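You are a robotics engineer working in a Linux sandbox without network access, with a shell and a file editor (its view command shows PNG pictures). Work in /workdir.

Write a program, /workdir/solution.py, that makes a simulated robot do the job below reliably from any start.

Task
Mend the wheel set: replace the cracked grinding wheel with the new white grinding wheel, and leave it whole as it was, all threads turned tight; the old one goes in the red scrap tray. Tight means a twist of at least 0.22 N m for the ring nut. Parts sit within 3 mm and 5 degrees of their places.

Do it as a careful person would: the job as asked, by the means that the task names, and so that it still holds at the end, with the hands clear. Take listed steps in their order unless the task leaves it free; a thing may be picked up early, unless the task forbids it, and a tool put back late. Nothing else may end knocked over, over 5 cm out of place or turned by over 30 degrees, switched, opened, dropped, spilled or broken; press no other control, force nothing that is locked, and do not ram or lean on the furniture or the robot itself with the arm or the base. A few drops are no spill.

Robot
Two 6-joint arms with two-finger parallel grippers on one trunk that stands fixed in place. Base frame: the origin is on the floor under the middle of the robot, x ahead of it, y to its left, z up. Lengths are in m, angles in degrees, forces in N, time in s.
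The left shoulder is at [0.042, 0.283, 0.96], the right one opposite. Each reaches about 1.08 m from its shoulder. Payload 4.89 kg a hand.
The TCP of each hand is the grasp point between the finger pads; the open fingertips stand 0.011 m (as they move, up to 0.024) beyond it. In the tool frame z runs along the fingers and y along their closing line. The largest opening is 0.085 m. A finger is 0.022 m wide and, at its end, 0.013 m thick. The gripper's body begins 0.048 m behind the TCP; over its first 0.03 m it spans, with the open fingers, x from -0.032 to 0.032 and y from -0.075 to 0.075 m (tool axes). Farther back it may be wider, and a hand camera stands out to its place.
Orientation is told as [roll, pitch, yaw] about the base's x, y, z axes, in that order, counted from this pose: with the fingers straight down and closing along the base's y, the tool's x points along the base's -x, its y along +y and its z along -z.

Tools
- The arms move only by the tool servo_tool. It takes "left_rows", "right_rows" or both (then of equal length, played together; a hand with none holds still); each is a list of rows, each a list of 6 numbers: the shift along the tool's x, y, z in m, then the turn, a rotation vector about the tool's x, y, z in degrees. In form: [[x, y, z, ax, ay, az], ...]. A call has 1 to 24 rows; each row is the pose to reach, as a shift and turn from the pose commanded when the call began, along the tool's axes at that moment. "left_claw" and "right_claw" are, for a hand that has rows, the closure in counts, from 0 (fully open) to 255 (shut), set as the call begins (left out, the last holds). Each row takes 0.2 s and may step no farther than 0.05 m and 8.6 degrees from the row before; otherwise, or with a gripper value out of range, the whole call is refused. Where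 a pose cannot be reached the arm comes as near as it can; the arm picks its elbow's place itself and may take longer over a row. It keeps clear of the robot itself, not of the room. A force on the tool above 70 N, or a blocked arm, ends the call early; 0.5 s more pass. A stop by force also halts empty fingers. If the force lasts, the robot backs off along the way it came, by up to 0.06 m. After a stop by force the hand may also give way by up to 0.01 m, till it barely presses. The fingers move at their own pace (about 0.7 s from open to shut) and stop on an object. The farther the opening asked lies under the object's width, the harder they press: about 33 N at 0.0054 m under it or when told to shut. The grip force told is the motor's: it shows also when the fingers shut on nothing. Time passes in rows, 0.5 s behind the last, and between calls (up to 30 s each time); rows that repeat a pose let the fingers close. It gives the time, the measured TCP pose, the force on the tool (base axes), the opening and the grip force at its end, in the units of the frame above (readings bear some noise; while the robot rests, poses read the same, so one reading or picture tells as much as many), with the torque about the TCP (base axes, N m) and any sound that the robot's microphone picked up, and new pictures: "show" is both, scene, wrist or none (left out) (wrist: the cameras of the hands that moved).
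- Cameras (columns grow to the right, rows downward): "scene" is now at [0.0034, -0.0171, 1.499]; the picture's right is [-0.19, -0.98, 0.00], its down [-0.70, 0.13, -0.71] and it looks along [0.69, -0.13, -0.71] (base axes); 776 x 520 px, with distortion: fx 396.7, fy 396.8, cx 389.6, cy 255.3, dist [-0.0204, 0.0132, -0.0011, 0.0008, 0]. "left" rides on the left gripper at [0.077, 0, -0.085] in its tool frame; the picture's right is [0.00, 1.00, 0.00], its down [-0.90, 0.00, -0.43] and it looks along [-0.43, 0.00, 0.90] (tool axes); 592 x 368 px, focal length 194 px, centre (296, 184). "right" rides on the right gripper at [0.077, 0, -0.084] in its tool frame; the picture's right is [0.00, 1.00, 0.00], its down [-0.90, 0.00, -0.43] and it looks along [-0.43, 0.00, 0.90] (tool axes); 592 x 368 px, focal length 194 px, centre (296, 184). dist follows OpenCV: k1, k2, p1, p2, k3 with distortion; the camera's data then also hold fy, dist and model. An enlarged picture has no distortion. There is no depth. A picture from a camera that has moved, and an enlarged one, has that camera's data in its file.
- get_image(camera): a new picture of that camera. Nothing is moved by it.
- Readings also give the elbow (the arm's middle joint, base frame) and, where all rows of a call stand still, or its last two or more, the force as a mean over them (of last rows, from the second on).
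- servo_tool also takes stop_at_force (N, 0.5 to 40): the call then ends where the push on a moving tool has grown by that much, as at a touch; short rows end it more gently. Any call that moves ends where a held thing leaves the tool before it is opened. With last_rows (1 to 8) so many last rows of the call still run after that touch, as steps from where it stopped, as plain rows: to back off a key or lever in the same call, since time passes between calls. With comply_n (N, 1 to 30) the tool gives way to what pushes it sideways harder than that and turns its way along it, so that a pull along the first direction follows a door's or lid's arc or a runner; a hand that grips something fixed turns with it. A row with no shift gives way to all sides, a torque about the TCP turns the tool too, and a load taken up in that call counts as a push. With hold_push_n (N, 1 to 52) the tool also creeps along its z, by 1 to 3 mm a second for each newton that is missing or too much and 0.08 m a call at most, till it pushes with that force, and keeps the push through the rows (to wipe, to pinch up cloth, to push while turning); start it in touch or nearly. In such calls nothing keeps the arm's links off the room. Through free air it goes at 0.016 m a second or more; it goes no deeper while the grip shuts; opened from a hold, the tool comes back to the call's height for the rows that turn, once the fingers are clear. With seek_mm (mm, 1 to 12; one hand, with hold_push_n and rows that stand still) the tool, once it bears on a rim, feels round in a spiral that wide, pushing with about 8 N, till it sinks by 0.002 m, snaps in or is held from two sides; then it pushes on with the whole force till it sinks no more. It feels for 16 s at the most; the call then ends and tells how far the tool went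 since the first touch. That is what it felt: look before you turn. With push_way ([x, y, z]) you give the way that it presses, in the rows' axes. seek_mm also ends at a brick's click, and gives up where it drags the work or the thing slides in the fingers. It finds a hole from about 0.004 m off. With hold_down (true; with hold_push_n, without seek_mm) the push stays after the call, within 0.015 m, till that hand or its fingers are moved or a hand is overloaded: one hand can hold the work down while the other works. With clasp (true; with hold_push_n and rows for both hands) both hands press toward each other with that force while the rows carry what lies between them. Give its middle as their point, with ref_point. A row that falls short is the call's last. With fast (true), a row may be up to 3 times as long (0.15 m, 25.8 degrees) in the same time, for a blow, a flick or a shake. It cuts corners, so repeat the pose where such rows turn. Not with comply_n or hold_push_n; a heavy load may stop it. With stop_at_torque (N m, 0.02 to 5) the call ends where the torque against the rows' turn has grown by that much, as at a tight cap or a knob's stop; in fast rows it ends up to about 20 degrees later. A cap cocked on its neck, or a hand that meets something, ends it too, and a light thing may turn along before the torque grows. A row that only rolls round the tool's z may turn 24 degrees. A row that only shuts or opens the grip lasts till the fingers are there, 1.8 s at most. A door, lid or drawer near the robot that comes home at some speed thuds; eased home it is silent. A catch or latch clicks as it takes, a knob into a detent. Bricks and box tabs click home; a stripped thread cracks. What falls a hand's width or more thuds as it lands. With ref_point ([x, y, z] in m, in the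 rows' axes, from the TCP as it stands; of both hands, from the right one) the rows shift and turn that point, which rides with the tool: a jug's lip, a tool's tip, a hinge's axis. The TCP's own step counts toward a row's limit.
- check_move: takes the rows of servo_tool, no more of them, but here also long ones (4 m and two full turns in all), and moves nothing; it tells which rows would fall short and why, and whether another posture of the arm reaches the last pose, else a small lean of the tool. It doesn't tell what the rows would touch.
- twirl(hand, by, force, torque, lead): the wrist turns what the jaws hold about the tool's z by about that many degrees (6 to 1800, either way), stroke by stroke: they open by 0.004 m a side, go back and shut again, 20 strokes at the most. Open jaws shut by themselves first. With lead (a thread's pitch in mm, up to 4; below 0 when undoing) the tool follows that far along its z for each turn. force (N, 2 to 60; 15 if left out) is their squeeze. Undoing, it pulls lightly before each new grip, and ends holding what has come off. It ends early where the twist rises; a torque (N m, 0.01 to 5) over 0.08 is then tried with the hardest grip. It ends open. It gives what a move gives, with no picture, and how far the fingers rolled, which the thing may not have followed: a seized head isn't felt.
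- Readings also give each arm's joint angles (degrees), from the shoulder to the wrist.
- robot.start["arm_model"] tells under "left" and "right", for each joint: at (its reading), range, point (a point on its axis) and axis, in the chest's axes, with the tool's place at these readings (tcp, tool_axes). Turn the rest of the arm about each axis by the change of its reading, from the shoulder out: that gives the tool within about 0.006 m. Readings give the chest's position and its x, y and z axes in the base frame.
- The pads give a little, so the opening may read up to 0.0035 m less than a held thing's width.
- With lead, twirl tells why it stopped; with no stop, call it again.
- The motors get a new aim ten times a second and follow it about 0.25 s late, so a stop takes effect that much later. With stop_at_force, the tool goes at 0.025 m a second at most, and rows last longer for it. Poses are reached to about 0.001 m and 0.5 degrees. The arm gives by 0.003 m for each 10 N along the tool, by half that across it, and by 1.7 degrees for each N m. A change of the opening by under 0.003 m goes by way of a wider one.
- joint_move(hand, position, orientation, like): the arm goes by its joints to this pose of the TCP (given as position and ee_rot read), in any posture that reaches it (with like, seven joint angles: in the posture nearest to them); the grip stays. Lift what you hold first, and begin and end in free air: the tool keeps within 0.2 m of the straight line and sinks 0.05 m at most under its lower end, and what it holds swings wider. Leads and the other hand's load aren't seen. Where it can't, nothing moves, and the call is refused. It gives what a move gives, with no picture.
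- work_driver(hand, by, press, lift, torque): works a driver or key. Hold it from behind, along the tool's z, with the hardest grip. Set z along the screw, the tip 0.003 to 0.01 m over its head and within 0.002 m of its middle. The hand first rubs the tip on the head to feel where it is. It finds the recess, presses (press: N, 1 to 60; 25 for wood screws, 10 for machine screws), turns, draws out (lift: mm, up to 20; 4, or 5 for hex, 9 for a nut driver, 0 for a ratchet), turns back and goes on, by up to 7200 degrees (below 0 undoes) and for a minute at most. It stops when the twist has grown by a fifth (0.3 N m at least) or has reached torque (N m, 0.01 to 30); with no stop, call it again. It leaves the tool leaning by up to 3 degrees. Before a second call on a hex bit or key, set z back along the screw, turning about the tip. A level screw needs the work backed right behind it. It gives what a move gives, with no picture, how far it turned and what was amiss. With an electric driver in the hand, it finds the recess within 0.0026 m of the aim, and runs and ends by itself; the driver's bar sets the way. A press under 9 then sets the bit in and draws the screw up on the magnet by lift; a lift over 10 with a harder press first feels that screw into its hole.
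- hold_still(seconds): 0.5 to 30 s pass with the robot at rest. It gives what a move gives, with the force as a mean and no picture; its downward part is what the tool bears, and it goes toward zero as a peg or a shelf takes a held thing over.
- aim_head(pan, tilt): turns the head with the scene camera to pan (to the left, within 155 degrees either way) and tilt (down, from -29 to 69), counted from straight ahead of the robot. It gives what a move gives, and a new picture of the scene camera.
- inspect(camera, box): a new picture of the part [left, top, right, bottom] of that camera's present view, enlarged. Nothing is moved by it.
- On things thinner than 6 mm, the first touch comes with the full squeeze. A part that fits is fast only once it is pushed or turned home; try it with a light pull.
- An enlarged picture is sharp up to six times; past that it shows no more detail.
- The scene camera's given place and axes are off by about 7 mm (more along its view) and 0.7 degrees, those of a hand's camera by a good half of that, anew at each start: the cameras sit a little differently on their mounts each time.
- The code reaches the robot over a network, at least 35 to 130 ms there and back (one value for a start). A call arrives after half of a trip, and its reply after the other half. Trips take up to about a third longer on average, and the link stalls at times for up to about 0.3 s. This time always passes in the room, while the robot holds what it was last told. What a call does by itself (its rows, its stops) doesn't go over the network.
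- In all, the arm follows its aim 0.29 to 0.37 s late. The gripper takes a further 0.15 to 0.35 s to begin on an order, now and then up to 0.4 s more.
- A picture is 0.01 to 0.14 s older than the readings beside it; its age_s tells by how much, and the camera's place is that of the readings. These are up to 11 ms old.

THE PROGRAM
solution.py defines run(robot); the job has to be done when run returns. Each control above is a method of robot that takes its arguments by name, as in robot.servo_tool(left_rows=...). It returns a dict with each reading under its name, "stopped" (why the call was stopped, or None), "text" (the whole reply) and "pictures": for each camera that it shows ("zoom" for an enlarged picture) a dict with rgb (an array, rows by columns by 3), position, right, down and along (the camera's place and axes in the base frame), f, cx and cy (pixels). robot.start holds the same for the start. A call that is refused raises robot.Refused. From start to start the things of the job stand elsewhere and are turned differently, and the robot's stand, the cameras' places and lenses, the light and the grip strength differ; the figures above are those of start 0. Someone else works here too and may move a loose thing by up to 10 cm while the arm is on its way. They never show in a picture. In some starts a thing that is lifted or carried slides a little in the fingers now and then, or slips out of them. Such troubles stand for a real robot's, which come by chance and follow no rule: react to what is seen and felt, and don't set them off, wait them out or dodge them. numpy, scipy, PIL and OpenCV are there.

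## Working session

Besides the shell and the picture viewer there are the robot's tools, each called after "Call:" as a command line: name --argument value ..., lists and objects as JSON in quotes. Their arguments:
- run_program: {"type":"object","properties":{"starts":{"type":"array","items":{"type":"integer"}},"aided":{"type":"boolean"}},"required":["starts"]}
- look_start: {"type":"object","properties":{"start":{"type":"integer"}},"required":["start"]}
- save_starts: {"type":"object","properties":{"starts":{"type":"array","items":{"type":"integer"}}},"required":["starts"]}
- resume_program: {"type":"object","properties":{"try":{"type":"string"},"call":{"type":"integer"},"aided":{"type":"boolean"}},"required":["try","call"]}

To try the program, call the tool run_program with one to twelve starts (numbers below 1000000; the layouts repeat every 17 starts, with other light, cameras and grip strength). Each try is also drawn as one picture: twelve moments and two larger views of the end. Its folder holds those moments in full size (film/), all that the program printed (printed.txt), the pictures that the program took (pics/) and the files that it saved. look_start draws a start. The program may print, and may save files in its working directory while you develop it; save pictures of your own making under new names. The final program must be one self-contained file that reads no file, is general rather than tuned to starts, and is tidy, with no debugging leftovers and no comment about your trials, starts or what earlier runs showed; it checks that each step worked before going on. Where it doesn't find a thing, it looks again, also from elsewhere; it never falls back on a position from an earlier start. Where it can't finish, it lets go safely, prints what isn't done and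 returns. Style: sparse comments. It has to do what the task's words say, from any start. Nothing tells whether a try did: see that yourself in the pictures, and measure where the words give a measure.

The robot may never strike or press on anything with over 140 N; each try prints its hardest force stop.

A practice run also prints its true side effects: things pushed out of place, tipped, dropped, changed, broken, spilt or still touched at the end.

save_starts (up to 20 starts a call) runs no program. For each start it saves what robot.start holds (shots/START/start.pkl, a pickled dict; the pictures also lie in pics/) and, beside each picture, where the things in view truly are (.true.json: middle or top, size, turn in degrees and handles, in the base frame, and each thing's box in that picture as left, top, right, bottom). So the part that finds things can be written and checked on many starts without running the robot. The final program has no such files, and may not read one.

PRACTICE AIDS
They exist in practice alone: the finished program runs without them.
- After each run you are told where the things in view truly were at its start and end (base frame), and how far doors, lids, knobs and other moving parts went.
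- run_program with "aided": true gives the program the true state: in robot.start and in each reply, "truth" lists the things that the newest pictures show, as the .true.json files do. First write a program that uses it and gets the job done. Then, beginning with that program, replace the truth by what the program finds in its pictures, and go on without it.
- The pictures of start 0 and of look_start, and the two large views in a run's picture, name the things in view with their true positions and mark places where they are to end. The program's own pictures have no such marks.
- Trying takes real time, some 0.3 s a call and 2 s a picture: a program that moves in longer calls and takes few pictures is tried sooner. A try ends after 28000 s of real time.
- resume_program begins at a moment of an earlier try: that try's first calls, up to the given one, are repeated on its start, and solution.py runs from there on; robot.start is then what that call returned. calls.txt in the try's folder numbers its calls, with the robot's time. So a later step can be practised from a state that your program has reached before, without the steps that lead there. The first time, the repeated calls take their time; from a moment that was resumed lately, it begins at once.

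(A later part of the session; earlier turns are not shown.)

```bash
cd /workdir; sed -n 1,420p dev/job.py
```

```text
class Stuck(Exception):
    pass


def apart(one, other):
    return float(np.linalg.norm(one[:2] - other[:2]))


def arm_line(hand, position, along=-UP):
    """From the foot of the arm to its wrist, for a tool at this position that points `along`."""
    return position - 0.28 * along - [0.06, 0.42 * SIDE[hand], 0.96]


def stretch(hand, places):
    return np.linalg.norm(places[..., :2] - [0.06, 0.42 * SIDE[hand]], axis=-1)


def nearer_hand(*places):
    return min(HANDS, key=lambda hand: max(stretch(hand, place) for place in places))


def hand_points(opening):
    """Points on the fingers, the gripper's body and the camera, in tool axes."""
    tip, inner = tip_reach(opening), opening / 2
    half = [(x, inner + y, tip - back) for x in (-0.011, 0.011) for y in (0, 0.013) for back in (0, 0.015, 0.03)]
    half += [(x, y, z) for x in (-0.018, 0.018) for y, z in ((inner + 0.026, tip - 0.043), (0.066, -0.04))]
    half += [(x, y, z) for x in (-0.034, 0.034) for y in (0.012, 0.04, 0.072) for z in (-0.05, -0.08)]
    half += [(x, 0.02, -0.068) for x in (0.06, 0.095)]
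    return np.array([(x, y * side, z) for x, y, z in half for side in (-1, 1)])


def disc_points(disc, pose):
    radii = np.linspace(disc.radius, BORE, 4)
    faces = np.vstack([ROUND * radius + UP * disc.thickness * side / 2 for radius in radii for side in (-1, 1)])
    return faces @ turn(pose[3:]).T + pose[:3]


def clearance(points, posts):
    """How far the points keep from upright cylinders given as x, y, radius, bottom, top."""
    beside = np.linalg.norm(points[:, None, :2] - posts[:, :2], axis=2) - posts[:, 2]
    heights = points[:, 2:]
    return float(np.maximum(beside, np.maximum(heights - posts[:, 4], posts[:, 3] - heights)).min(initial=1))


def clasp_poses(middle, radius):
    """Both hands lean out, with their four fingertips on a circle."""
    poses = {}
    for hand, side in SIDE.items():
        axes = down(90 * side) @ turn([0, CLASP_LEAN, 0])
        edge = middle + [0, side * np.sqrt(radius ** 2 - CLASP_OPENING ** 2 / 4), 0]
        poses[hand] = edge - axes @ [0.011, 0, tip_reach(CLASP_OPENING)], axes
    return poses


def level_wheel(view, low, high):
    """The pose of the cracked wheel, if the picture shows it level within a box."""
    pose, score = search(OLD, [view], low, high)
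    if score < 0.33:
        return None
    pose = refine(OLD, [view], pose, lean=0.01)
    return pose if support(OLD, [view], pose) > 0.55 else None


class Bench:
    """What is known of the bench and the things on it, and how to look for them."""

    def __init__(self, robot):
        self.arms = Arms(robot)
        self.mounts = {camera: np.zeros(6) for camera in ('scene', *HANDS)}
        self.clear = dict.fromkeys(HANDS, True)
        self.poses, self.guesses = {}, {}
        self.hub = self.stand = self.top = self.hand = self.spots = self.room = None
        self.away = set(HANDS)

    def level(self, place, disc, bottom=0.0):
        return pose_of(at(place, self.top + bottom + disc.thickness / 2))

    def seat(self, disc):
        return self.level(self.hub, disc, SEATS[disc])

    def posts(self, without=None):
        """Everything on the bench as upright cylinders."""
        fixed = [(self.hub, 0.07, 0.012), (self.hub, 0.027, SHOULDER_TOP), (self.hub, 0.015, SHAFT_TOP),
                 (self.stand, 0.058, 0.012), (self.stand, 0.025, POST_TOP), (self.stand, 0.013, PEG_TOP)]
        posts = [(*place[:2], radius, self.top, self.top + height) for place, radius, height in fixed]
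        for thing, pose in self.poses.items():
            if thing is TRAY:
                wall = TRAY.wall() @ turn(pose[3:]).T + pose[:3]
                posts += [(x, y, 0.006, self.top, z) for x, y, z in wall]
                posts.append((*pose[:2], TRAY.half[0], self.top, self.top + TRAY_FLOOR))
            elif thing is not without:
                heights = disc_points(thing, pose)[:, 2]
                posts.append((*pose[:2], thing.radius, heights.min(), heights.max()))
        return np.array(posts)

    def spot_costs(self, disc):
        """Rates the spots on the bench: best is one near the hub with room for the disc and the fingers."""
        posts, hub_gap = self.posts(disc), np.linalg.norm(self.spots - self.hub, axis=1)

        def gap(offset):
            return (np.linalg.norm((self.spots + offset)[:, None] - posts[:, :2], axis=2) - posts[:, 2]).min(1)

        if disc.is_wheel:
            fingers = np.min([gap(np.array([x, y])) for x in (-0.04, 0.04) for y in (-0.09, 0.09)], axis=0)
            lack = np.maximum.reduce([0.082 - gap(0), 0.025 - fingers, 0.08 - self.room])
        else:
            wheel_way = np.abs(self.spots[:, 1] - self.hub[1])
            too_far = stretch(self.hand, self.spots) - (REACH - 0.06)
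            lack = np.maximum.reduce([0.06 - gap(0), 0.07 - self.room, 0.155 - wheel_way, too_far])
        return hub_gap + 20 * np.maximum(lack, 0)

    def free_spot(self, disc):
        return self.spots[np.argmin(self.spot_costs(disc))]

    def way_out(self, disc):
        """The level shift that takes a part out from under a wheel or the hub's shoulder. Both lift off at a pull."""
        pose = self.poses[disc]
        roofs = [(self.poses[wheel], wheel.radius) for wheel in (OLD, NEW) if wheel in self.poses]
        for roof, radius in roofs + [(at(self.hub, self.top + SHOULDER_TOP - 0.005), 0.027)]:
            lack = radius + disc.radius + 0.004 - apart(pose, roof)
            if lack > 0 and roof[2] > pose[2] + 0.004:
                return at(pose[:2] - roof[:2], 0) / max(apart(pose, roof), 0.001) * (lack + 0.008)
        return np.zeros(3)

    def rest(self, *hands):
        """Takes hands up and aside, out of the head camera's view of the bench."""
        hands = [hand for hand in hands if hand in self.away]
        if hands:
            self.rise(*hands)
            middle = 0.0 if self.hub is None else self.hub[1]
            aside = {hand: SIDE[hand] * (0.44 + max(0.0, middle * SIDE[hand])) for hand in hands}
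            self.arms.move({hand: (np.array([0.52, aside[hand], 1.03]), down()) for hand in hands}, rest=1)
            self.away -= set(hands)

    def rise(self, *hands):
        height = 0.0 if self.top is None else self.top + CLEAR
        low = {hand: (at(self.arms.aim[hand][0], height), self.arms.aim[hand][1])
               for hand in hands if self.arms.aim[hand][0][2] < height - 0.002}
        if low:
            self.arms.move(low, step=0.025)

    def travel(self, goals, opening):
        """Brings empty hands to poses by way of a height that clears the work. Returns why it stopped, or None."""
        arms, height = self.arms, self.top + CLEAR
        self.rest(*(hand for hand in HANDS if hand not in goals))
        self.rise(*goals)
        self.away |= set(goals)
        claws = {hand: counts(opening) for hand in goals}
        high = {hand: (at(position, max(position[2], height)), axes) for hand, (position, axes) in goals.items()}
        stopped = arms.settle(high, claws, within=0.002)
        if not stopped and any(position[2] < height for position, _ in goals.values()):
            stopped = arms.settle(goals, within=0.0012, step=0.02, stop_at_force=10)
        return stopped

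    def look(self, camera, clear=True):
        return View(self.arms.call('get_image', camera=camera)['pictures'][camera], self.mounts[camera], clear)

    def look_from(self, hand, position, axes):
        line = arm_line(hand, position)
        too_far = max(0.0, 1 - (REACH - 0.01) / np.linalg.norm(line))
        self.travel({hand: (position - at(line, 0) * too_far * 1.1, axes)}, OPEN)
        return self.look(hand, self.clear[hand])

    def hand_for(self, place):
        return self.hand if stretch(self.hand, place) < REACH - 0.03 else nearer_hand(place)

    def look_at(self, place, yaw, height=0.14):
        """A hand camera's picture of a place, aslant so that the metal does not glare."""
        hand = self.hand_for(place)
        axes = down(yaw * SIDE[hand])
        position = place[:3] + axes[:, 0] * 0.025 + UP * height
        position[0] = min(position[0], self.hub[0] + BACK - 0.09)
        position[2] = max(position[2], self.top + CLEAR)
        return self.look_from(hand, position, axes)

    def overview(self):
        self.rest(*HANDS)
        view = self.look('scene')
        corners = view.project(np.array([at(self.hub + [x, y], self.top) for x in (-0.25, 0.2) for y in (-0.48, 0.48)]))
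        box = np.clip([corners.min(0), corners.max(0)], 0, view.light.shape[::-1]).astype(int)
        reply = self.arms.call('inspect', camera='scene', box=box.ravel().tolist())
        return View(reply['pictures']['zoom'], self.mounts['scene'])

    def bounds(self):
        return at(self.hub - [FRONT, ASIDE], self.top - 0.001), at(self.hub + [BACK, ASIDE], self.top + 0.002)

    def round_shaft(self, poses):
        beside = np.linalg.norm(poses[..., :2] - self.hub, axis=-1)
        return (beside < BORE) & (poses[..., 2] < self.top + SHAFT_TOP - 0.005)

    def at_rest(self, disc, posts, poses):
        """Brings poses down to what is under them. A disc leans only near another thing, and not round the shaft."""
        near = np.hypot(poses[:, :1] - posts[:, 0], poses[:, 1:2] - posts[:, 1]) < posts[:, 2] + disc.radius
        leans = np.linalg.norm(poses[:, 3:5], axis=1)
        poses[:, 3:5] *= np.where(near.any(1), 1, 90 * (leans > 45) / np.maximum(leans, 1))[:, None]
        poses[:, 2] = np.minimum(poses[:, 2], np.where(near, posts[:, 4], self.top).max(1) + 0.004 + disc.sag(poses))
        threaded, over_hub = self.round_shaft(poses), np.linalg.norm(poses[:, :2] - self.hub, axis=1) < 0.032
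        lowest = self.level(self.hub, disc, SEATS[NUT] if disc is NUT else SHOULDER_TOP)[2]
        poses[threaded, :2], poses[threaded, 3:] = self.hub, 0
        poses[over_hub, 2] = np.maximum(poses[over_hub, 2], lowest)
        return poses

    def spot(self, thing, views):
        """Searches pictures for a thing that rests on the bench or on something else."""
        low, high = self.bounds()
        if thing is TRAY:
            return search(thing, views, low, high)
        at_rest = partial(self.at_rest, thing, self.posts(thing))
        pose, score = search(thing, views, low, high + UP * STACK_TOP, 90, at_rest)
        # The cracked wheel is no rival: in shade the white one looks as grey.
        rivals = [disc for disc in SEATS if disc not in (thing, OLD) and disc.is_wheel == thing.is_wheel]
        mistaken = any(match(rival, views, pose[None], 0.6)[0] > score for rival in rivals)
        return pose, 0.0 if mistaken else score

    def places_to_look(self, disc):
        if disc in self.poses:
            yield self.poses[disc]
        pose, score = self.spot(disc, [self.overview()])
        if score > FAINT:
            yield pose
        for offset in SWEEP:
            yield at(self.hub + offset, self.top + 0.03)

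    def look_round(self, disc, place):
        """Looks at a place from two or three sides. Gives the disc's likeliest pose and its score."""
        views = [self.look_at(place, 90)]
        for yaw in (0, -90):
            views.append(self.look_at(place, yaw))
            pose, score = self.spot(disc, views)
            if score > SURE and tilt_of(pose) < 10:
                break
        edges_hidden = tilt_of(pose) > 75 if disc.is_wheel else tilt_of(pose) > 45 or self.round_shaft(pose)
        if score < FAINT or edges_hidden:
            return pose_of(pose[:3], axis_of(pose)), score
        pose = refine(disc, views, pose)
        if tilt_of(pose) < 6 and abs(pose[2] - self.level(pose, disc)[2]) < 0.0025:
            near = pose[:2]
            pose = fit_edges(disc, views, lambda xy: self.level(near + xy, disc), [0.01] * 2)
        return pose, score

    def locate(self, disc):
        """Finds a disc however it lies: where it was, where the head sees it, or else anywhere on the bench."""
        doubtful, guesses = [], self.guesses.pop(disc, [])
        for place in self.places_to_look(disc):
            pose, score = self.look_round(disc, place)
            if score > FAINT and apart(pose, place) > 0.04:
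                pose, score = self.look_round(disc, pose)
            # Other bright metal can pass for the nut.
            if score > (SURE if disc is NUT else LIKELY):
                break
            if score > FAINT and clearance(disc_points(disc, pose), self.posts(disc)) > -0.0065:
                tried = sum(apart(pose, guess) < 0.01 for guess in guesses)
                doubtful.append((score - 0.04 * tried, pose))
        else:
            score, pose = max(doubtful, key=lambda sighting: sighting[0], default=(0, None))
            if score < DOUBTFUL or len(guesses) == 3:
                self.poses.pop(disc, None)
                raise Stuck(f'the {disc.name} is not to be found')
            self.guesses[disc] = guesses + [pose]
        self.poses[disc] = pose
        return pose

    def in_the_open(self, disc):
        """Whether a part was seen for sure off the hub, where nothing hides it."""
        return apart(self.poses[disc], self.hub) > BORE and not self.way_out(disc).any() and disc not in self.guesses

    def find(self, disc):
        """Finds the tray and the disc, and any other part that the head camera no longer shows at its place."""
        view = self.overview()
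        self.find_tray(view)
        pose = self.locate(disc)
        for other in (OLD, NEW, *RINGS):
            if other is not disc and other in self.poses and self.in_the_open(other):
                if nudge(other, [view], self.poses[other], SIDEWAYS)[1] < 0.42:
                    with suppress(Stuck):
                        self.locate(other)
        return pose

    def still_there(self, disc, hand):
        """Whether the hand's camera shows the disc where it was found."""
        pose = self.poses[disc]
        now, score = nudge(disc, [self.look(hand)], pose, SIDEWAYS)
        there = score > (DOUBTFUL if tilt_of(pose) < 45 else FAINT) and apart(now, pose) < 0.005
        if not there:
            print(f'The {disc.name} is not where it was seen.')
        return there

    def find_tray(self, view):
        pose, score = self.spot(TRAY, [view])
        for offset in ((-0.05, 0.25), (-0.05, -0.25)):
            if score < SURE:
                sighting = self.spot(TRAY, [self.look_at(at(self.hub + offset, self.top), 0, 0.3)])
                if sighting[1] > score:
                    pose, score = sighting
        if score < LIKELY:
            raise Stuck('the scrap tray is not to be found')
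        self.poses[TRAY] = pose

    def sight_wheel(self):
        """The cracked wheel's rough place, from the head camera."""
        self.rest(*HANDS)
        for pan in (None, 0, 25, -25):
            if pan is not None:
                self.arms.call('aim_head', pan=pan, tilt=45)
            view = self.look('scene')
            pose = level_wheel(view, np.array([0.45, -0.5, 0.65]), np.array([1.05, 0.5, 0.9]))
            if pose is not None:
                return pose
        raise Stuck('the wheel set is not to be found')

    def calibrate(self, hand, wheel):
        """Views of the cracked wheel from three sides give both its place and the hand camera's."""
        views, seen = [], []
        back = np.array([-0.055, 0.025 * SIDE[hand]])
        for yaw, height in ((0, 0.17), (-90 * SIDE[hand], 0.105), (0, 0.105), (90 * SIDE[hand], 0.105)):
            self.top = wheel[2] - SEATS[OLD] - OLD.thickness / 2
            view = self.look_from(hand, at(wheel[:2] + back, wheel[2] + height), down(yaw))
            slack = 0.03 if views else 0.07
            pose = level_wheel(view, wheel[:3] - slack, wheel[:3] + slack)
            if pose is not None:
                wheel = pose
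                views.append(view)
                seen.append(wheel[:3])
        if len(views) < 3:
            raise Stuck(f'the {hand} camera does not see the cracked wheel')
        self.clear[hand] = clear_of_gripper(views)
        system = np.vstack([np.c_[np.eye(3), -view.axes] for view in views] + [np.eye(6)[3:] * 0.05])
        first = np.linalg.lstsq(system, np.r_[np.ravel(seen), 0, 0, 0], rcond=None)[0]

        def unpack(values):
            self.mounts[hand][:] = np.r_[first[3:] + values[3:6], values[6:]]
            return pose_of(first[:3] + np.r_[values[:2], 0])

        wheel = fit_edges(OLD, views, unpack, [0.004] * 6 + [0.4] * 3)
        return wheel, views[-1].axes.T @ UP

    def feel(self, top, yaw=0, force=3.0, opening=0.038, slack=0.014):
        """Lowers the fingertips on both sides of the shaft, and gives the height at which they meet something."""
        arms, hand, tip = self.arms, self.hand, tip_reach(opening)
        self.travel({hand: (at(self.hub, max(top + slack, self.top + SHAFT_TOP + 0.012) + tip), down(yaw))}, opening)
        arms.go(hand, at(self.hub, top - slack + tip), step=0.003, stop_at_force=force)
        height = arms.pose(hand)[0][2] - tip
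        self.rise(hand)
        return height

    def survey(self):
        wheel = self.sight_wheel()
        self.hub = wheel[:2]
        self.hand = nearer_hand(wheel)
        seen = {}
        for hand in sorted(HANDS, key=lambda hand: hand == self.hand):
            seen[hand] = self.calibrate(hand, wheel)
            wheel = seen[hand][0]
        self.hub = wheel[:2]
        self.top = wheel[2] - SEATS[OLD] - OLD.thickness / 2
        felt = self.feel(self.top + STACK_TOP, slack=0.025) - STACK_TOP
        if abs(felt - self.top) > 0.023:
            raise Stuck('the ring nut is not where the pictures put it')
        self.top = felt
        self.poses = {disc: self.seat(disc) for disc in (OLD, *RINGS)}
        for hand, (wheel, upward) in seen.items():
            self.mounts[hand][:3] += upward * (self.poses[OLD][2] - wheel[2])

        view = self.overview()
        near = self.poses[OLD][:3]
        sighted = level_wheel(view, near - 0.06, near + 0.06)
        if sighted is not None:
            ray, truly = sighted[:3] - view.position, near - view.position
            self.mounts['scene'][:3] = view.axes.T @ (truly - ray * truly[2] / ray[2])
        grid = np.stack(np.meshgrid(np.arange(-0.3, 0.15, 0.005), np.arange(-0.5, 0.5, 0.005)), 2) + self.hub
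        bare = sample(view.blue - view.red, view.project(np.dstack([grid, np.full(grid.shape[:2], self.top)]))) > 0.25
        room = cv2.distanceTransform(np.pad(bare, 1).astype(np.uint8), cv2.DIST_L2, 5)[1:-1, 1:-1] * 0.005
        self.spots, self.room = grid[room > 0.03], room[room > 0.03]
        low, high = self.bounds()
        pose, score = search(NEW, [view], low, high + UP * STACK_TOP)
        self.stand = pose[:2]
        if score > 0.4:
            self.poses[NEW] = pose
        self.stand = self.find(NEW)[:2]


class Job(Bench):
    """The handling of the parts. `load` is the disc in the hands, and those hands."""

    def __init__(self, robot):
        super().__init__(robot)
        self.load, self.blocked, self.strays = None, [], []

    def holds(self, hand, width):
        return abs(self.arms.opening(hand) - width) < 0.005 and self.arms.last[hand + '_grasp_force'] > 10

    def grip_width(self, disc):
        return BORE_GRIP if disc.is_wheel else 2 * disc.radius

    def approach_width(self, disc):
        return self.grip_width(disc) + (0.011 if disc.is_wheel else 0.022)

    def grip(self, disc, hand):
        self.arms.claw(hand, 255)
        self.load = (disc, [hand]) if self.holds(hand, self.grip_width(disc)) else None
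        return self.load is not None

    def loosen(self, disc, hand):
        self.load = None
        self.arms.claw(hand, counts(self.grip_width(disc) + (0.011 if disc.is_wheel else 0.015)))

    def plan_grip(self, disc, hand):
        """Rings are gripped across, wheels from bore to rim. Gives the room that the best grip has, and its pose."""
        pose, posts, width = self.poses[disc], self.posts(disc), self.grip_width(disc)
        axis, tilt = axis_of(pose), tilt_of(pose)
        points = hand_points(self.approach_width(disc))
        deep = disc.thickness / 2 - 0.0015 - (PEG_TOP - POST_TOP) * (apart(pose, self.stand) < 0.01)
        if disc.is_wheel:
            tilted = turn(pose[3:] * min(1, 55 / tilt)) if tilt > 4 else np.eye(3)
            grips = [(tilted @ down(yaw), 0, side) for yaw in range(-120, 121, 5) for side in (-1, 1)]
        else:
            grips = [(down(yaw) @ turn([0, lean, 0]), lean, 0) for yaw in range(-120, 121, 5) for lean in (0, -35, 35)]
        options = []
```

```bash
cd /workdir; sed -n 420,909p dev/job.py
```

```text
        options = []
        for axes, lean, side in grips:
            if abs(axes[:, 1] @ axis) > 0.1:
                continue
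            tips = pose[:3] + axes[:, 1] * side * (disc.radius - width / 2) + axes[:, 0] * 0.011 * np.sign(lean)
            position = tips + (axes[:, 2] if disc.is_wheel else -UP) * deep - axes[:, 2] * tip_reach(width)
            lowest = (hand_points(width) @ axes.T + position)[:, 2].min()
            lift = max(0.0, self.top + 0.001 - lowest)
            position = position + axes[:, 2] * lift / axes[2, 2]
            way_in = np.vstack([points @ axes.T + position - axes[:, 2] * back for back in (0.004, 0.02, 0.04, 0.06)])
            room = min(0.01, clearance(way_in, posts[posts[:, 4] > lowest + lift - 0.001]),
                       self.hub[0] + BACK + 0.01 - way_in[:, 0].max())
            strain = max(0.0, np.linalg.norm(arm_line(hand, position - axes[:, 2] * 0.06, axes[:, 2])) - REACH)
            tried = sum(apart(position, place) < 0.02 and abs(axes[:, 1] @ way) > 0.9 for place, way in self.blocked)
            merit = room - strain - lift - tried * 0.004 - abs(lean) * 2e-4 - abs(yaw_of(axes)) * 1e-5
            options.append((merit, room, position, axes))
        return max(options, key=lambda option: option[0])[1:]

    def pick(self, disc, hand):
        """Grips a disc that was just found. False if it is no longer there or the fingers cannot get at it."""
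        arms, opening = self.arms, self.approach_width(disc)
        room, position, axes = self.plan_grip(disc, hand)
        if room < CRAMPED:
            return False
        far, near = ({hand: (position - axes[:, 2] * back, axes)} for back in (0.06, 0.028))
        stopped = self.travel(far, opening) or arms.settle(near, within=0.0012, step=0.015, stop_at_force=10)
        if not stopped and self.still_there(disc, hand):
            stopped = arms.go(hand, position, step=0.004, rest=1, stop_at_force=6)
            if not stopped and self.grip(disc, hand):
                self.guesses.pop(disc, None)
                return self.draw_out(disc, hand)
            arms.claw(hand, counts(opening))
        if stopped:
            self.blocked.append((position, axes[:, 1]))
        self.back_off(hand)
        return False

    def draw_out(self, disc, hand):
        """Brings a gripped disc to where it can be lifted. False if it stuck and was let go."""
        way = self.way_out(disc)
        if way.any():
            way += UP * 0.002
            if self.shift([hand], way, step=0.004, rest=1, stop_at_force=6):
                self.let_go(disc, [hand])
                return False
            self.poses[disc] = self.poses[disc] + np.r_[way, 0, 0, 0]
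        return True

    def carry(self, disc, hands, goal, yaw=None):
        """Carries a held disc, low over whatever is on the way, until it is above the goal. False if it fell short."""
        arms, pose, posts = self.arms, self.poses[disc], self.posts(disc)
        grips = {hand: arms.aim[hand] for hand in hands}
        spin = 0 if yaw is None else yaw - yaw_of(grips[hands[0]][1])
        tilt = max(tilt_of(pose), 0.1)
        righting = -pose[3:] / tilt * (min(tilt, 60) if disc.is_wheel else np.clip(tilt - 50, 0, 35))
        rows = int(np.ceil(max(1, apart(pose, goal) / 0.012, (abs(spin) + np.linalg.norm(righting)) / 6)))
        steps, needs = [], []
        for share in np.linspace(0, 1, rows + 1):
            swing = turn(UP * spin * share) @ turn(righting * share)
            middle = pose[:3] + (goal[:3] - pose[:3]) * share
            step = {hand: (middle + swing @ (place - pose[:3]), swing @ axes) for hand, (place, axes) in grips.items()}
            points = [hand_points(arms.opening(hand)) @ axes.T + place for hand, (place, axes) in step.items()]
            points = np.vstack(points + [(disc_points(disc, pose) - pose[:3]) @ swing.T + middle])
            near = np.linalg.norm(points[:, None, :2] - posts[:, :2], axis=2) < posts[:, 2] + 0.012
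            floors = np.where(near, posts[:, 4], self.top + TRAY.thickness * (disc.is_wheel and len(hands) == 1)).max(1)
            needs.append(middle[2] + (floors - points[:, 2]).max() + 0.01)
            steps.append((step, middle))
        order = np.arange(rows + 1)
        heights = (np.array(needs) - 0.018 * np.abs(order[:, None] - order)).max(1)
        heights[0], heights[-1] = max(heights[0], pose[2]), max(heights[-1], goal[2] + 0.01)
        path = [{hand: (place + UP * (height - middle[2]), axes) for hand, (place, axes) in step.items()}
                for (step, middle), height in zip(steps, heights)]
        lifted = not arms.move(path[0], step=0.006, rest=1) and self.still_holds(disc, hands)
        if lifted and not arms.play({hand: [step[hand] for step in path[1:] + path[-1:] * 2] for hand in hands}):
            self.poses[disc] = pose_of(at(goal, heights[-1]))
            return self.still_holds(disc, hands)
        self.poses[disc] = pose_of(pose[:3] + np.mean([arms.pose(hand)[0] - grips[hand][0] for hand in hands], axis=0))
        return False

    def still_holds(self, disc, hands):
        if len(hands) == 1:
            return self.holds(hands[0], self.grip_width(disc))
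        return all(self.arms.force(hand)[1] * SIDE[hand] > 8 for hand in hands)

    def back_off(self, hand):
        position, axes = self.arms.aim[hand]
        self.arms.go(hand, position - axes[:, 2] * 0.06, step=0.01)
        self.rise(hand)

    def let_go(self, disc, hands):
        arms = self.arms
        if len(hands) == 1:
            self.loosen(disc, hands[0])
            self.back_off(hands[0])
        else:
            self.load = None
            wide = {hand: (arms.pose(hand)[0] + [0, 0.012 * SIDE[hand], 0], arms.aim[hand][1]) for hand in hands}
            if arms.move(wide, step=0.003):
                arms.move(wide, step=0.003)
            self.rise(*hands)

    def shift(self, hands, by, **options):
        aim = self.arms.aim
        return self.arms.move({hand: (aim[hand][0] + by, aim[hand][1]) for hand in hands}, **options)

    def set_down(self, disc, hands):
        """Lowers a disc, if it is still held, until it touches something, and lets go."""
        pose = self.poses[disc]
        self.poses[disc] = self.level(pose, disc)
        if self.still_holds(disc, hands):
            self.shift(hands, UP * (self.poses[disc][2] - pose[2] - 0.002), step=0.002, rest=1, stop_at_force=4)
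        else:
            print(f'The {disc.name} has slipped from the grip.')
        if self.arms.opening(hands[0]) < 0.005:
            self.load = None
            self.back_off(hands[0])
        else:
            self.let_go(disc, hands)

    def put_down(self, disc, hands, goal, yaw=None):
        """Carries a held disc to a place and lets go of it there. False if it did not get there."""
        arrived = self.carry(disc, hands, goal, yaw)
        self.set_down(disc, hands)
        return arrived

    def lay_aside(self, disc, hands):
        return self.put_down(disc, hands, self.level(self.free_spot(disc), disc), None if disc.is_wheel else 0)

    def on_bench(self, disc):
        return abs(self.poses[disc][2] - self.level(self.hub, disc)[2]) < 0.001 and tilt_of(self.poses[disc]) < 1

    def on_shaft(self, disc, pose):
        """Whether the shaft is in the bore. A wheel may hang on its tip; a ring has to be nearly level."""
        if disc.is_wheel:
            return apart(pose, self.hub) < 0.014
        low = pose[2] < self.top + SHAFT_TOP + disc.thickness / 2 + (0.001 if disc is NUT else -0.003)
        return low and apart(pose, self.hub) < 0.004 and tilt_of(pose) < 12

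    def grip_on_hub(self, ring, bottom, yaw=0):
        """Grips the ring whose underside is at this height on the shaft, clear of the part below."""
        arms, hand, width = self.arms, self.hand, 2 * ring.radius
        goal = at(self.hub, bottom + 0.0018 + tip_reach(width)), down(yaw)
        self.poses[ring] = pose_of(at(self.hub, bottom + ring.thickness / 2))
        if np.linalg.norm(arms.aim[hand][0] - goal[0]) < 0.01 and arms.opening(hand) > width + 0.008:
            stopped = arms.roll(hand, yaw_of(arms.aim[hand][1]) - yaw) or arms.settle({hand: goal}, step=0.01)
        else:
            stopped = self.travel({hand: goal}, width + 0.018)
        if not stopped and self.grip(ring, hand):
            return True
        self.let_go(ring, [hand])
        return False

    def nut_bottom(self):
        return self.arms.pose(self.hand)[0][2] - tip_reach(2 * NUT.radius) - 0.0018

    def nut_is_free(self):
        """Tries the held nut with a light pull."""
        before = self.nut_bottom()
        self.shift([self.hand], UP * 0.003, rest=3)
        free = self.nut_bottom() - before > 0.0015
        self.shift([self.hand], UP * -0.003, rest=1)
        return free

    def unscrew(self, bottom):
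        """Undoes the nut, whose underside is at this height. True if it ends free in the hand."""
        for _ in range(12):
            if not self.grip_on_hub(NUT, bottom, -STROKE / 2):
                return False
            self.arms.roll(self.hand, -STROKE, -LEAD, rest=2)
            bottom = min(bottom + LEAD, self.top + SHAFT_TOP - 0.001)
            self.poses[NUT] = pose_of(at(self.hub, bottom + NUT.thickness / 2))
            if bottom > self.top + SHAFT_TOP - 0.003 and self.nut_is_free():
                return True
            self.loosen(NUT, self.hand)
        raise Stuck('the ring nut does not come off')

    def feel_bottom(self, ring):
        """The height of the underside of a ring that is on the shaft."""
        return self.feel(self.poses[ring][2] + ring.thickness / 2, slack=0.02) - ring.thickness

    def loose_on_hub(self, ring, bottom):
        return self.unscrew(bottom) if ring is NUT else self.grip_on_hub(ring, bottom)

    def is_parked(self, disc):
        """Whether a part lies flat on one of the best spots. A spot where it will not lie flat is given up."""
        costs, off = self.spot_costs(disc), np.linalg.norm(self.spots - self.poses[disc][:2], axis=1)
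        there = costs[off < (0.015 if disc.is_wheel else 0.025)].min(initial=np.inf) < costs.min() + 0.05
        if there and not self.on_bench(disc):
            self.room[off < 0.05] = 0
        return there and self.on_bench(disc)

    def park(self, ring, wary=False):
        """Lays a ring on a free spot. If wary, it is fetched only from where there is plenty of room."""
        for _ in range(TRIES):
            pose = self.find(ring)
            if self.is_parked(ring):
                return
            if self.on_shaft(ring, pose):
                self.loose_on_hub(ring, self.feel_bottom(ring))
            else:
                room = self.plan_grip(ring, self.hand_for(pose))[0]
                if room < CRAMPED or wary and (room < ROOMY or self.way_out(ring).any()):
                    break
                self.pick(ring, self.hand_for(pose))
            if self.load:
                self.lay_aside(*self.load)
        raise Stuck(f'the {ring.name} could not be laid aside')

    def is_off_shaft(self, ring):
        seat = self.top + SEATS[ring]
        return self.feel(seat) < seat + 0.003

    def take_off(self, ring):
        """Lays a ring aside. One that falls out of sight or close to a wheel is left until the wheels have been moved:
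        the white one tips off its stand at a touch."""
        if self.loose_on_hub(ring, self.top + SEATS[ring]):
            self.lay_aside(*self.load)
        try:
            self.park(ring, wary=True)
        except Stuck:
            if not self.is_off_shaft(ring):
                raise
            print(f'The {ring.name} is left for later.')
            self.strays.append(ring)

    def balance(self):
        """Turns and shifts the clasping hands until all four fingers bear alike; on two, a wheel would swing."""
        arms = self.arms
        for _ in range(8):
            excess = np.mean([arms.force(hand)[1] * SIDE[hand] for hand in HANDS]) - CLASP_FORCE
            twists = {hand: arms.last[hand + '_wrist_torque'][2] for hand in HANDS}
            if not self.still_holds(NEW, HANDS) or abs(excess) < 4 and max(map(abs, twists.values())) < 0.25:
                break
            arms.move({hand: (position + [0, SIDE[hand] * excess * 0.0003, 0], turn(UP * 1.7 * twists[hand]) @ axes)
                       for hand, (position, axes) in arms.aim.items()}, rest=3)
        return self.still_holds(NEW, HANDS)

    def clasp(self, wheel):
        """Takes a level wheel between both hands. False if it is no longer there."""
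        arms, pose = self.arms, self.poses[wheel]
        above, beside = (clasp_poses(pose[:3] + UP * height, wheel.radius + 0.008) for height in (0.03, 0))
        if not self.travel(above, CLASP_OPENING) and self.still_there(wheel, self.hand):
            if not arms.settle(beside, within=0.001, step=0.005, stop_at_force=8):
                arms.move(clasp_poses(pose[:3], wheel.radius - 0.01), step=0.003, rest=3)
                if self.balance() and not self.shift(HANDS, UP * 0.004, rest=3) and self.balance():
                    self.poses[wheel], self.load = pose_of(pose[:3] + UP * 0.004), (wheel, HANDS)
                    return True
                print(f'The clasp on the {wheel.name} did not hold.')
                self.let_go(wheel, HANDS)
        self.rise(*HANDS)
        return False

    def align(self, wheel):
        """Looks at the clasped wheel and brings it level over the shaft."""
        for attempt in range(5):
            if not self.balance():
                return False
            view, guess = self.look(self.hand), self.poses[wheel]
            pose, score = search(wheel, [view], guess[:3] - [0.02, 0.02, 0.04], guess[:3] + [0.02, 0.02, 0.01], lean=15)
            if score < 0.35:
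                return False
            pose = self.poses[wheel] = refine(wheel, [view], pose)
            if apart(pose, self.hub) < 0.001 and tilt_of(pose) < 1.5 or attempt == 4:
                return True
            goal, swing = at(self.hub, max(pose[2], guess[2])), turn(-pose[3:] * (tilt_of(pose) > 1.5))
            aims = {hand: (goal + swing @ (position - pose[:3]), swing @ axes)
                    for hand, (position, axes) in self.arms.aim.items()}
            if self.arms.move(aims, step=0.004, rest=3):
                return False
            self.poses[wheel] = pose_of(goal)

    def in_tray(self, pose):
        tray = self.poses[TRAY]
        inside = np.abs(turn(-tray[3:]) @ (pose[:3] - tray[:3]))[:2] < TRAY.half - OLD.radius + 0.003
        return inside.all() and tilt_of(pose) < 5 and pose[2] < self.top + TRAY_FLOOR + OLD.thickness

    def lift_off(self, wheel):
        if tilt_of(self.poses[wheel]) > 3:
            self.press_down(wheel)
        elif self.clasp(wheel):
            self.lay_aside(wheel, HANDS)

    def scrap_wheel(self):
        for _ in range(TRIES):
            pose, tray = self.find(OLD), self.poses[TRAY]
            if self.in_tray(pose):
                return
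            if self.on_shaft(OLD, pose):
                self.lift_off(OLD)
            else:
                hand = nearer_hand(pose, tray)
                if self.pick(OLD, hand):
                    self.put_down(OLD, [hand], self.level(tray, OLD, TRAY_FLOOR))
        raise Stuck('the cracked wheel is not in the tray')

    def press_down(self, disc):
        """Presses a part down the shaft, high side first."""
        axis = axis_of(self.poses[disc])
        yaw = np.degrees(np.arctan2(axis[1], axis[0])) % 180 - 90
        self.feel(self.top + SEATS[disc] + disc.thickness, yaw, 20, 0.06 if disc.is_wheel else 0.034)

    def is_home(self, disc):
        """Whether a part shows all round at its seat, and is felt at its height both ways."""
        seat = self.seat(disc)
        face = seat[:3] + UP * disc.thickness / 2
        for yaw in (90, -90):
            view = self.look_at(seat, yaw)
            near_half = face + ROUND[ROUND @ (view.position - face) > 0] * (disc.radius + disc.inner) / 2
            if sample(view.looks_like(disc), view.project(near_half)[None]).mean() < 0.45:
                return False
        if any(abs(self.feel(face[2], yaw, 6) - face[2]) > 0.0018 for yaw in (-90, 0)):
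            return False
        self.poses[disc] = seat
        return True

    def lower_wheel(self):
        """Clasps the white wheel and lowers it over the shaft. False if it did not get that far."""
        if not self.clasp(NEW):
            return False
        seat = self.seat(NEW)
        if not (self.carry(NEW, HANDS, seat) and self.align(NEW)):
            self.set_down(NEW, HANDS)
            return False
        self.shift(HANDS, UP * (seat[2] - self.poses[NEW][2]), step=0.003, rest=1, stop_at_force=12)
        self.poses[NEW] = seat
        self.let_go(NEW, HANDS)
        return True

    def mount_wheel(self):
        for _ in range(TRIES):
            pose = self.find(NEW)
            if self.on_shaft(NEW, pose):
                self.press_down(NEW)
                if self.is_home(NEW):
                    return
            elif self.is_parked(NEW):
                if self.strays:
                    with suppress(Stuck):
                        self.park(self.strays.pop())
                elif self.lower_wheel() and self.is_home(NEW):
                    return
            else:
                hand = nearer_hand(pose, self.free_spot(NEW))
                if self.pick(NEW, hand):
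                    self.lay_aside(NEW, [hand])
        raise Stuck('the white wheel is not on the hub')

    def in_hand(self, ring):
        """Where a held ring should be, and where the camera shows it. It can slide and swivel between the pads."""
        view, (position, axes) = self.look(self.hand), self.arms.pose(self.hand)
        held = pose_of(position + axes[:, 2] * (tip_reach(2 * ring.radius) + 0.0015 - ring.thickness / 2), -axes[:, 2])
        seen = fit_edges(ring, [view], lambda slip: held + np.r_[slip[:3], 0, slip[3], 0], [0.005, 0.002, 0.005, 5])
        return held, np.r_[seen[0], held[1], seen[2:]] if support(ring, [view], seen) > 0.45 else held

    def thread_on(self, ring):
        """Brings a held ring over the shaft and lowers it. False if it was lost or has slid too far."""
        arms, hand = self.arms, self.hand
        seat = self.seat(ring) + np.r_[UP * 0.007 * (ring is NUT), 0, 0, 0]
        if not self.carry(ring, [hand], seat, 0):
            self.set_down(ring, [hand])
            return False
        held, pose = self.in_hand(ring)
        if tilt_of(pose) > 10 or apart(pose, held) > 0.007:
            print(f'The {ring.name} has slid in the fingers.')
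            self.shift([hand], UP * 0.012)
            self.poses[ring] = pose_of(held[:3] + UP * 0.012)
            self.lay_aside(ring, [hand])
            return False
        height = max(pose[2], self.top + SHAFT_TOP + 0.006 + ring.thickness / 2)
        arms.settle({hand: (arms.pose(hand)[0] + at(self.hub, height) - pose[:3], down())}, step=0.004)
        self.shift([hand], UP * (seat[2] - height - 0.002), step=0.003, rest=1, stop_at_force=4 if ring is NUT else 10)
        self.poses[ring] = seat
        if ring is NUT:
            self.loosen(ring, hand)
        else:
            self.let_go(ring, [hand])
        return True

    def bring_ring(self, ring):
        """Takes a ring that was just found to the shaft. One that lies badly is only laid flat within reach."""
        pose, hand = self.poses[ring], self.hand_for(self.poses[ring])
        if not self.pick(ring, hand):
            return False
        if hand == self.hand and tilt_of(pose) < 6 and self.arms.aim[hand][1][2, 2] < -0.99:
            return self.thread_on(ring)
        self.lay_aside(ring, [hand])
        return False

    def mount_ring(self, ring):
        for _ in range(TRIES):
            if self.on_shaft(ring, self.find(ring)):
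                self.press_down(ring)
            elif not self.bring_ring(ring):
                continue
            if self.is_home(ring):
                return
        raise Stuck(f'the {ring.name} is not in its place')

    def mount_nut(self):
        for _ in range(TRIES):
            if self.on_shaft(NUT, self.find(NUT)):
                if self.screw_on(self.feel_bottom(NUT)):
                    return
                self.park(NUT)
            elif self.bring_ring(NUT) and self.screw_on(self.top + SHAFT_TOP - 0.002):
                return
        raise Stuck('the ring nut is not tight')

    def fit(self, ring):
        """Mounts a ring. If that fails it may lie under the wheel, so the hub is cleared and built up once more."""
        mount = self.mount_nut if ring is NUT else partial(self.mount_ring, ring)
        try:
            mount()
        except Stuck as trouble:
            if not self.is_off_shaft(ring):
                raise
            print(f'Clearing the hub, since {trouble}.')
            below = RINGS[:RINGS.index(ring)]
            self.strays.append(ring)
            for other in reversed(below):
                self.take_off(other)
            for _ in range(TRIES):
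                if not self.on_shaft(NEW, self.find(NEW)):
                    break
                self.lift_off(NEW)
            self.mount_wheel()
            for other in below:
                self.mount_ring(other)
            mount()

    def twist(self):
        readings = [self.arms.call('hold_still', seconds=0.5)[self.hand + '_wrist_torque'][2] for _ in range(4)]
        return float(np.mean(readings))

    def screw_on(self, bottom):
        """Runs the nut down from this height of its underside and tightens it. True if it is tight and home."""
        arms, hand, home, caught = self.arms, self.hand, self.top + SEATS[NUT], False
        for stroke in range(11):
            if not self.grip_on_hub(NUT, bottom, STROKE / 2):
                break
            if not caught:
                self.shift([hand], UP * -0.001)
            snug = arms.roll(hand, STROKE, LEAD, step_turn=12, rest=2, stop_at_torque=0.15)
            caught = caught or snug or not self.nut_is_free()
            if caught:
                bottom = home if snug else max(home, bottom - LEAD)
            self.loosen(NUT, hand)
            if snug and self.tighten():
                return True
            if not caught and stroke == 2:
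                break
        self.let_go(NUT, [hand])
        return False

    def tighten(self):
        arms, hand, home = self.arms, self.hand, self.top + SEATS[NUT]
        twist = 0.0
        if self.grip_on_hub(NUT, home, 60):
            idle = self.twist()
            for _ in range(30):
                arms.roll(hand, 3.0, rest=2)
                if arms.last[hand + '_wrist_torque'][2] - idle > 0.24:
                    twist, before = self.twist(), twist
                    if twist > ENOUGH or TIGHT < twist < before + 0.01:
                        break
        self.let_go(NUT, [hand])
        top = self.top + STACK_TOP
        return twist > TIGHT and abs(self.feel(top) - top) < 0.0015

    def mend(self):
        steps = [('look the bench over', self.survey)]
        steps += [(f'take off the {ring.name}', partial(self.take_off, ring)) for ring in reversed(RINGS)]
        steps += [('scrap the cracked wheel', self.scrap_wheel), ('fit the white wheel', self.mount_wheel)]
        steps += [(f'fit the {ring.name}', partial(self.fit, ring)) for ring in RINGS]
        steps += [('check the tray', self.scrap_wheel)]
        for index, (_, step) in enumerate(steps):
            try:
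                step()
            except (Stuck, ValueError, self.arms.robot.Refused) as trouble:
                print(f'Stopped: {trouble}. Not done:', ', '.join(name for name, _ in steps[index:]) + '.')
                if self.load:
                    self.set_down(*self.load)
                break
        else:
            print('The white wheel is on, the ring nut is tight and the cracked wheel is in the tray.')
        self.rest(*HANDS)


def run(robot):
    Job(robot).mend()
```

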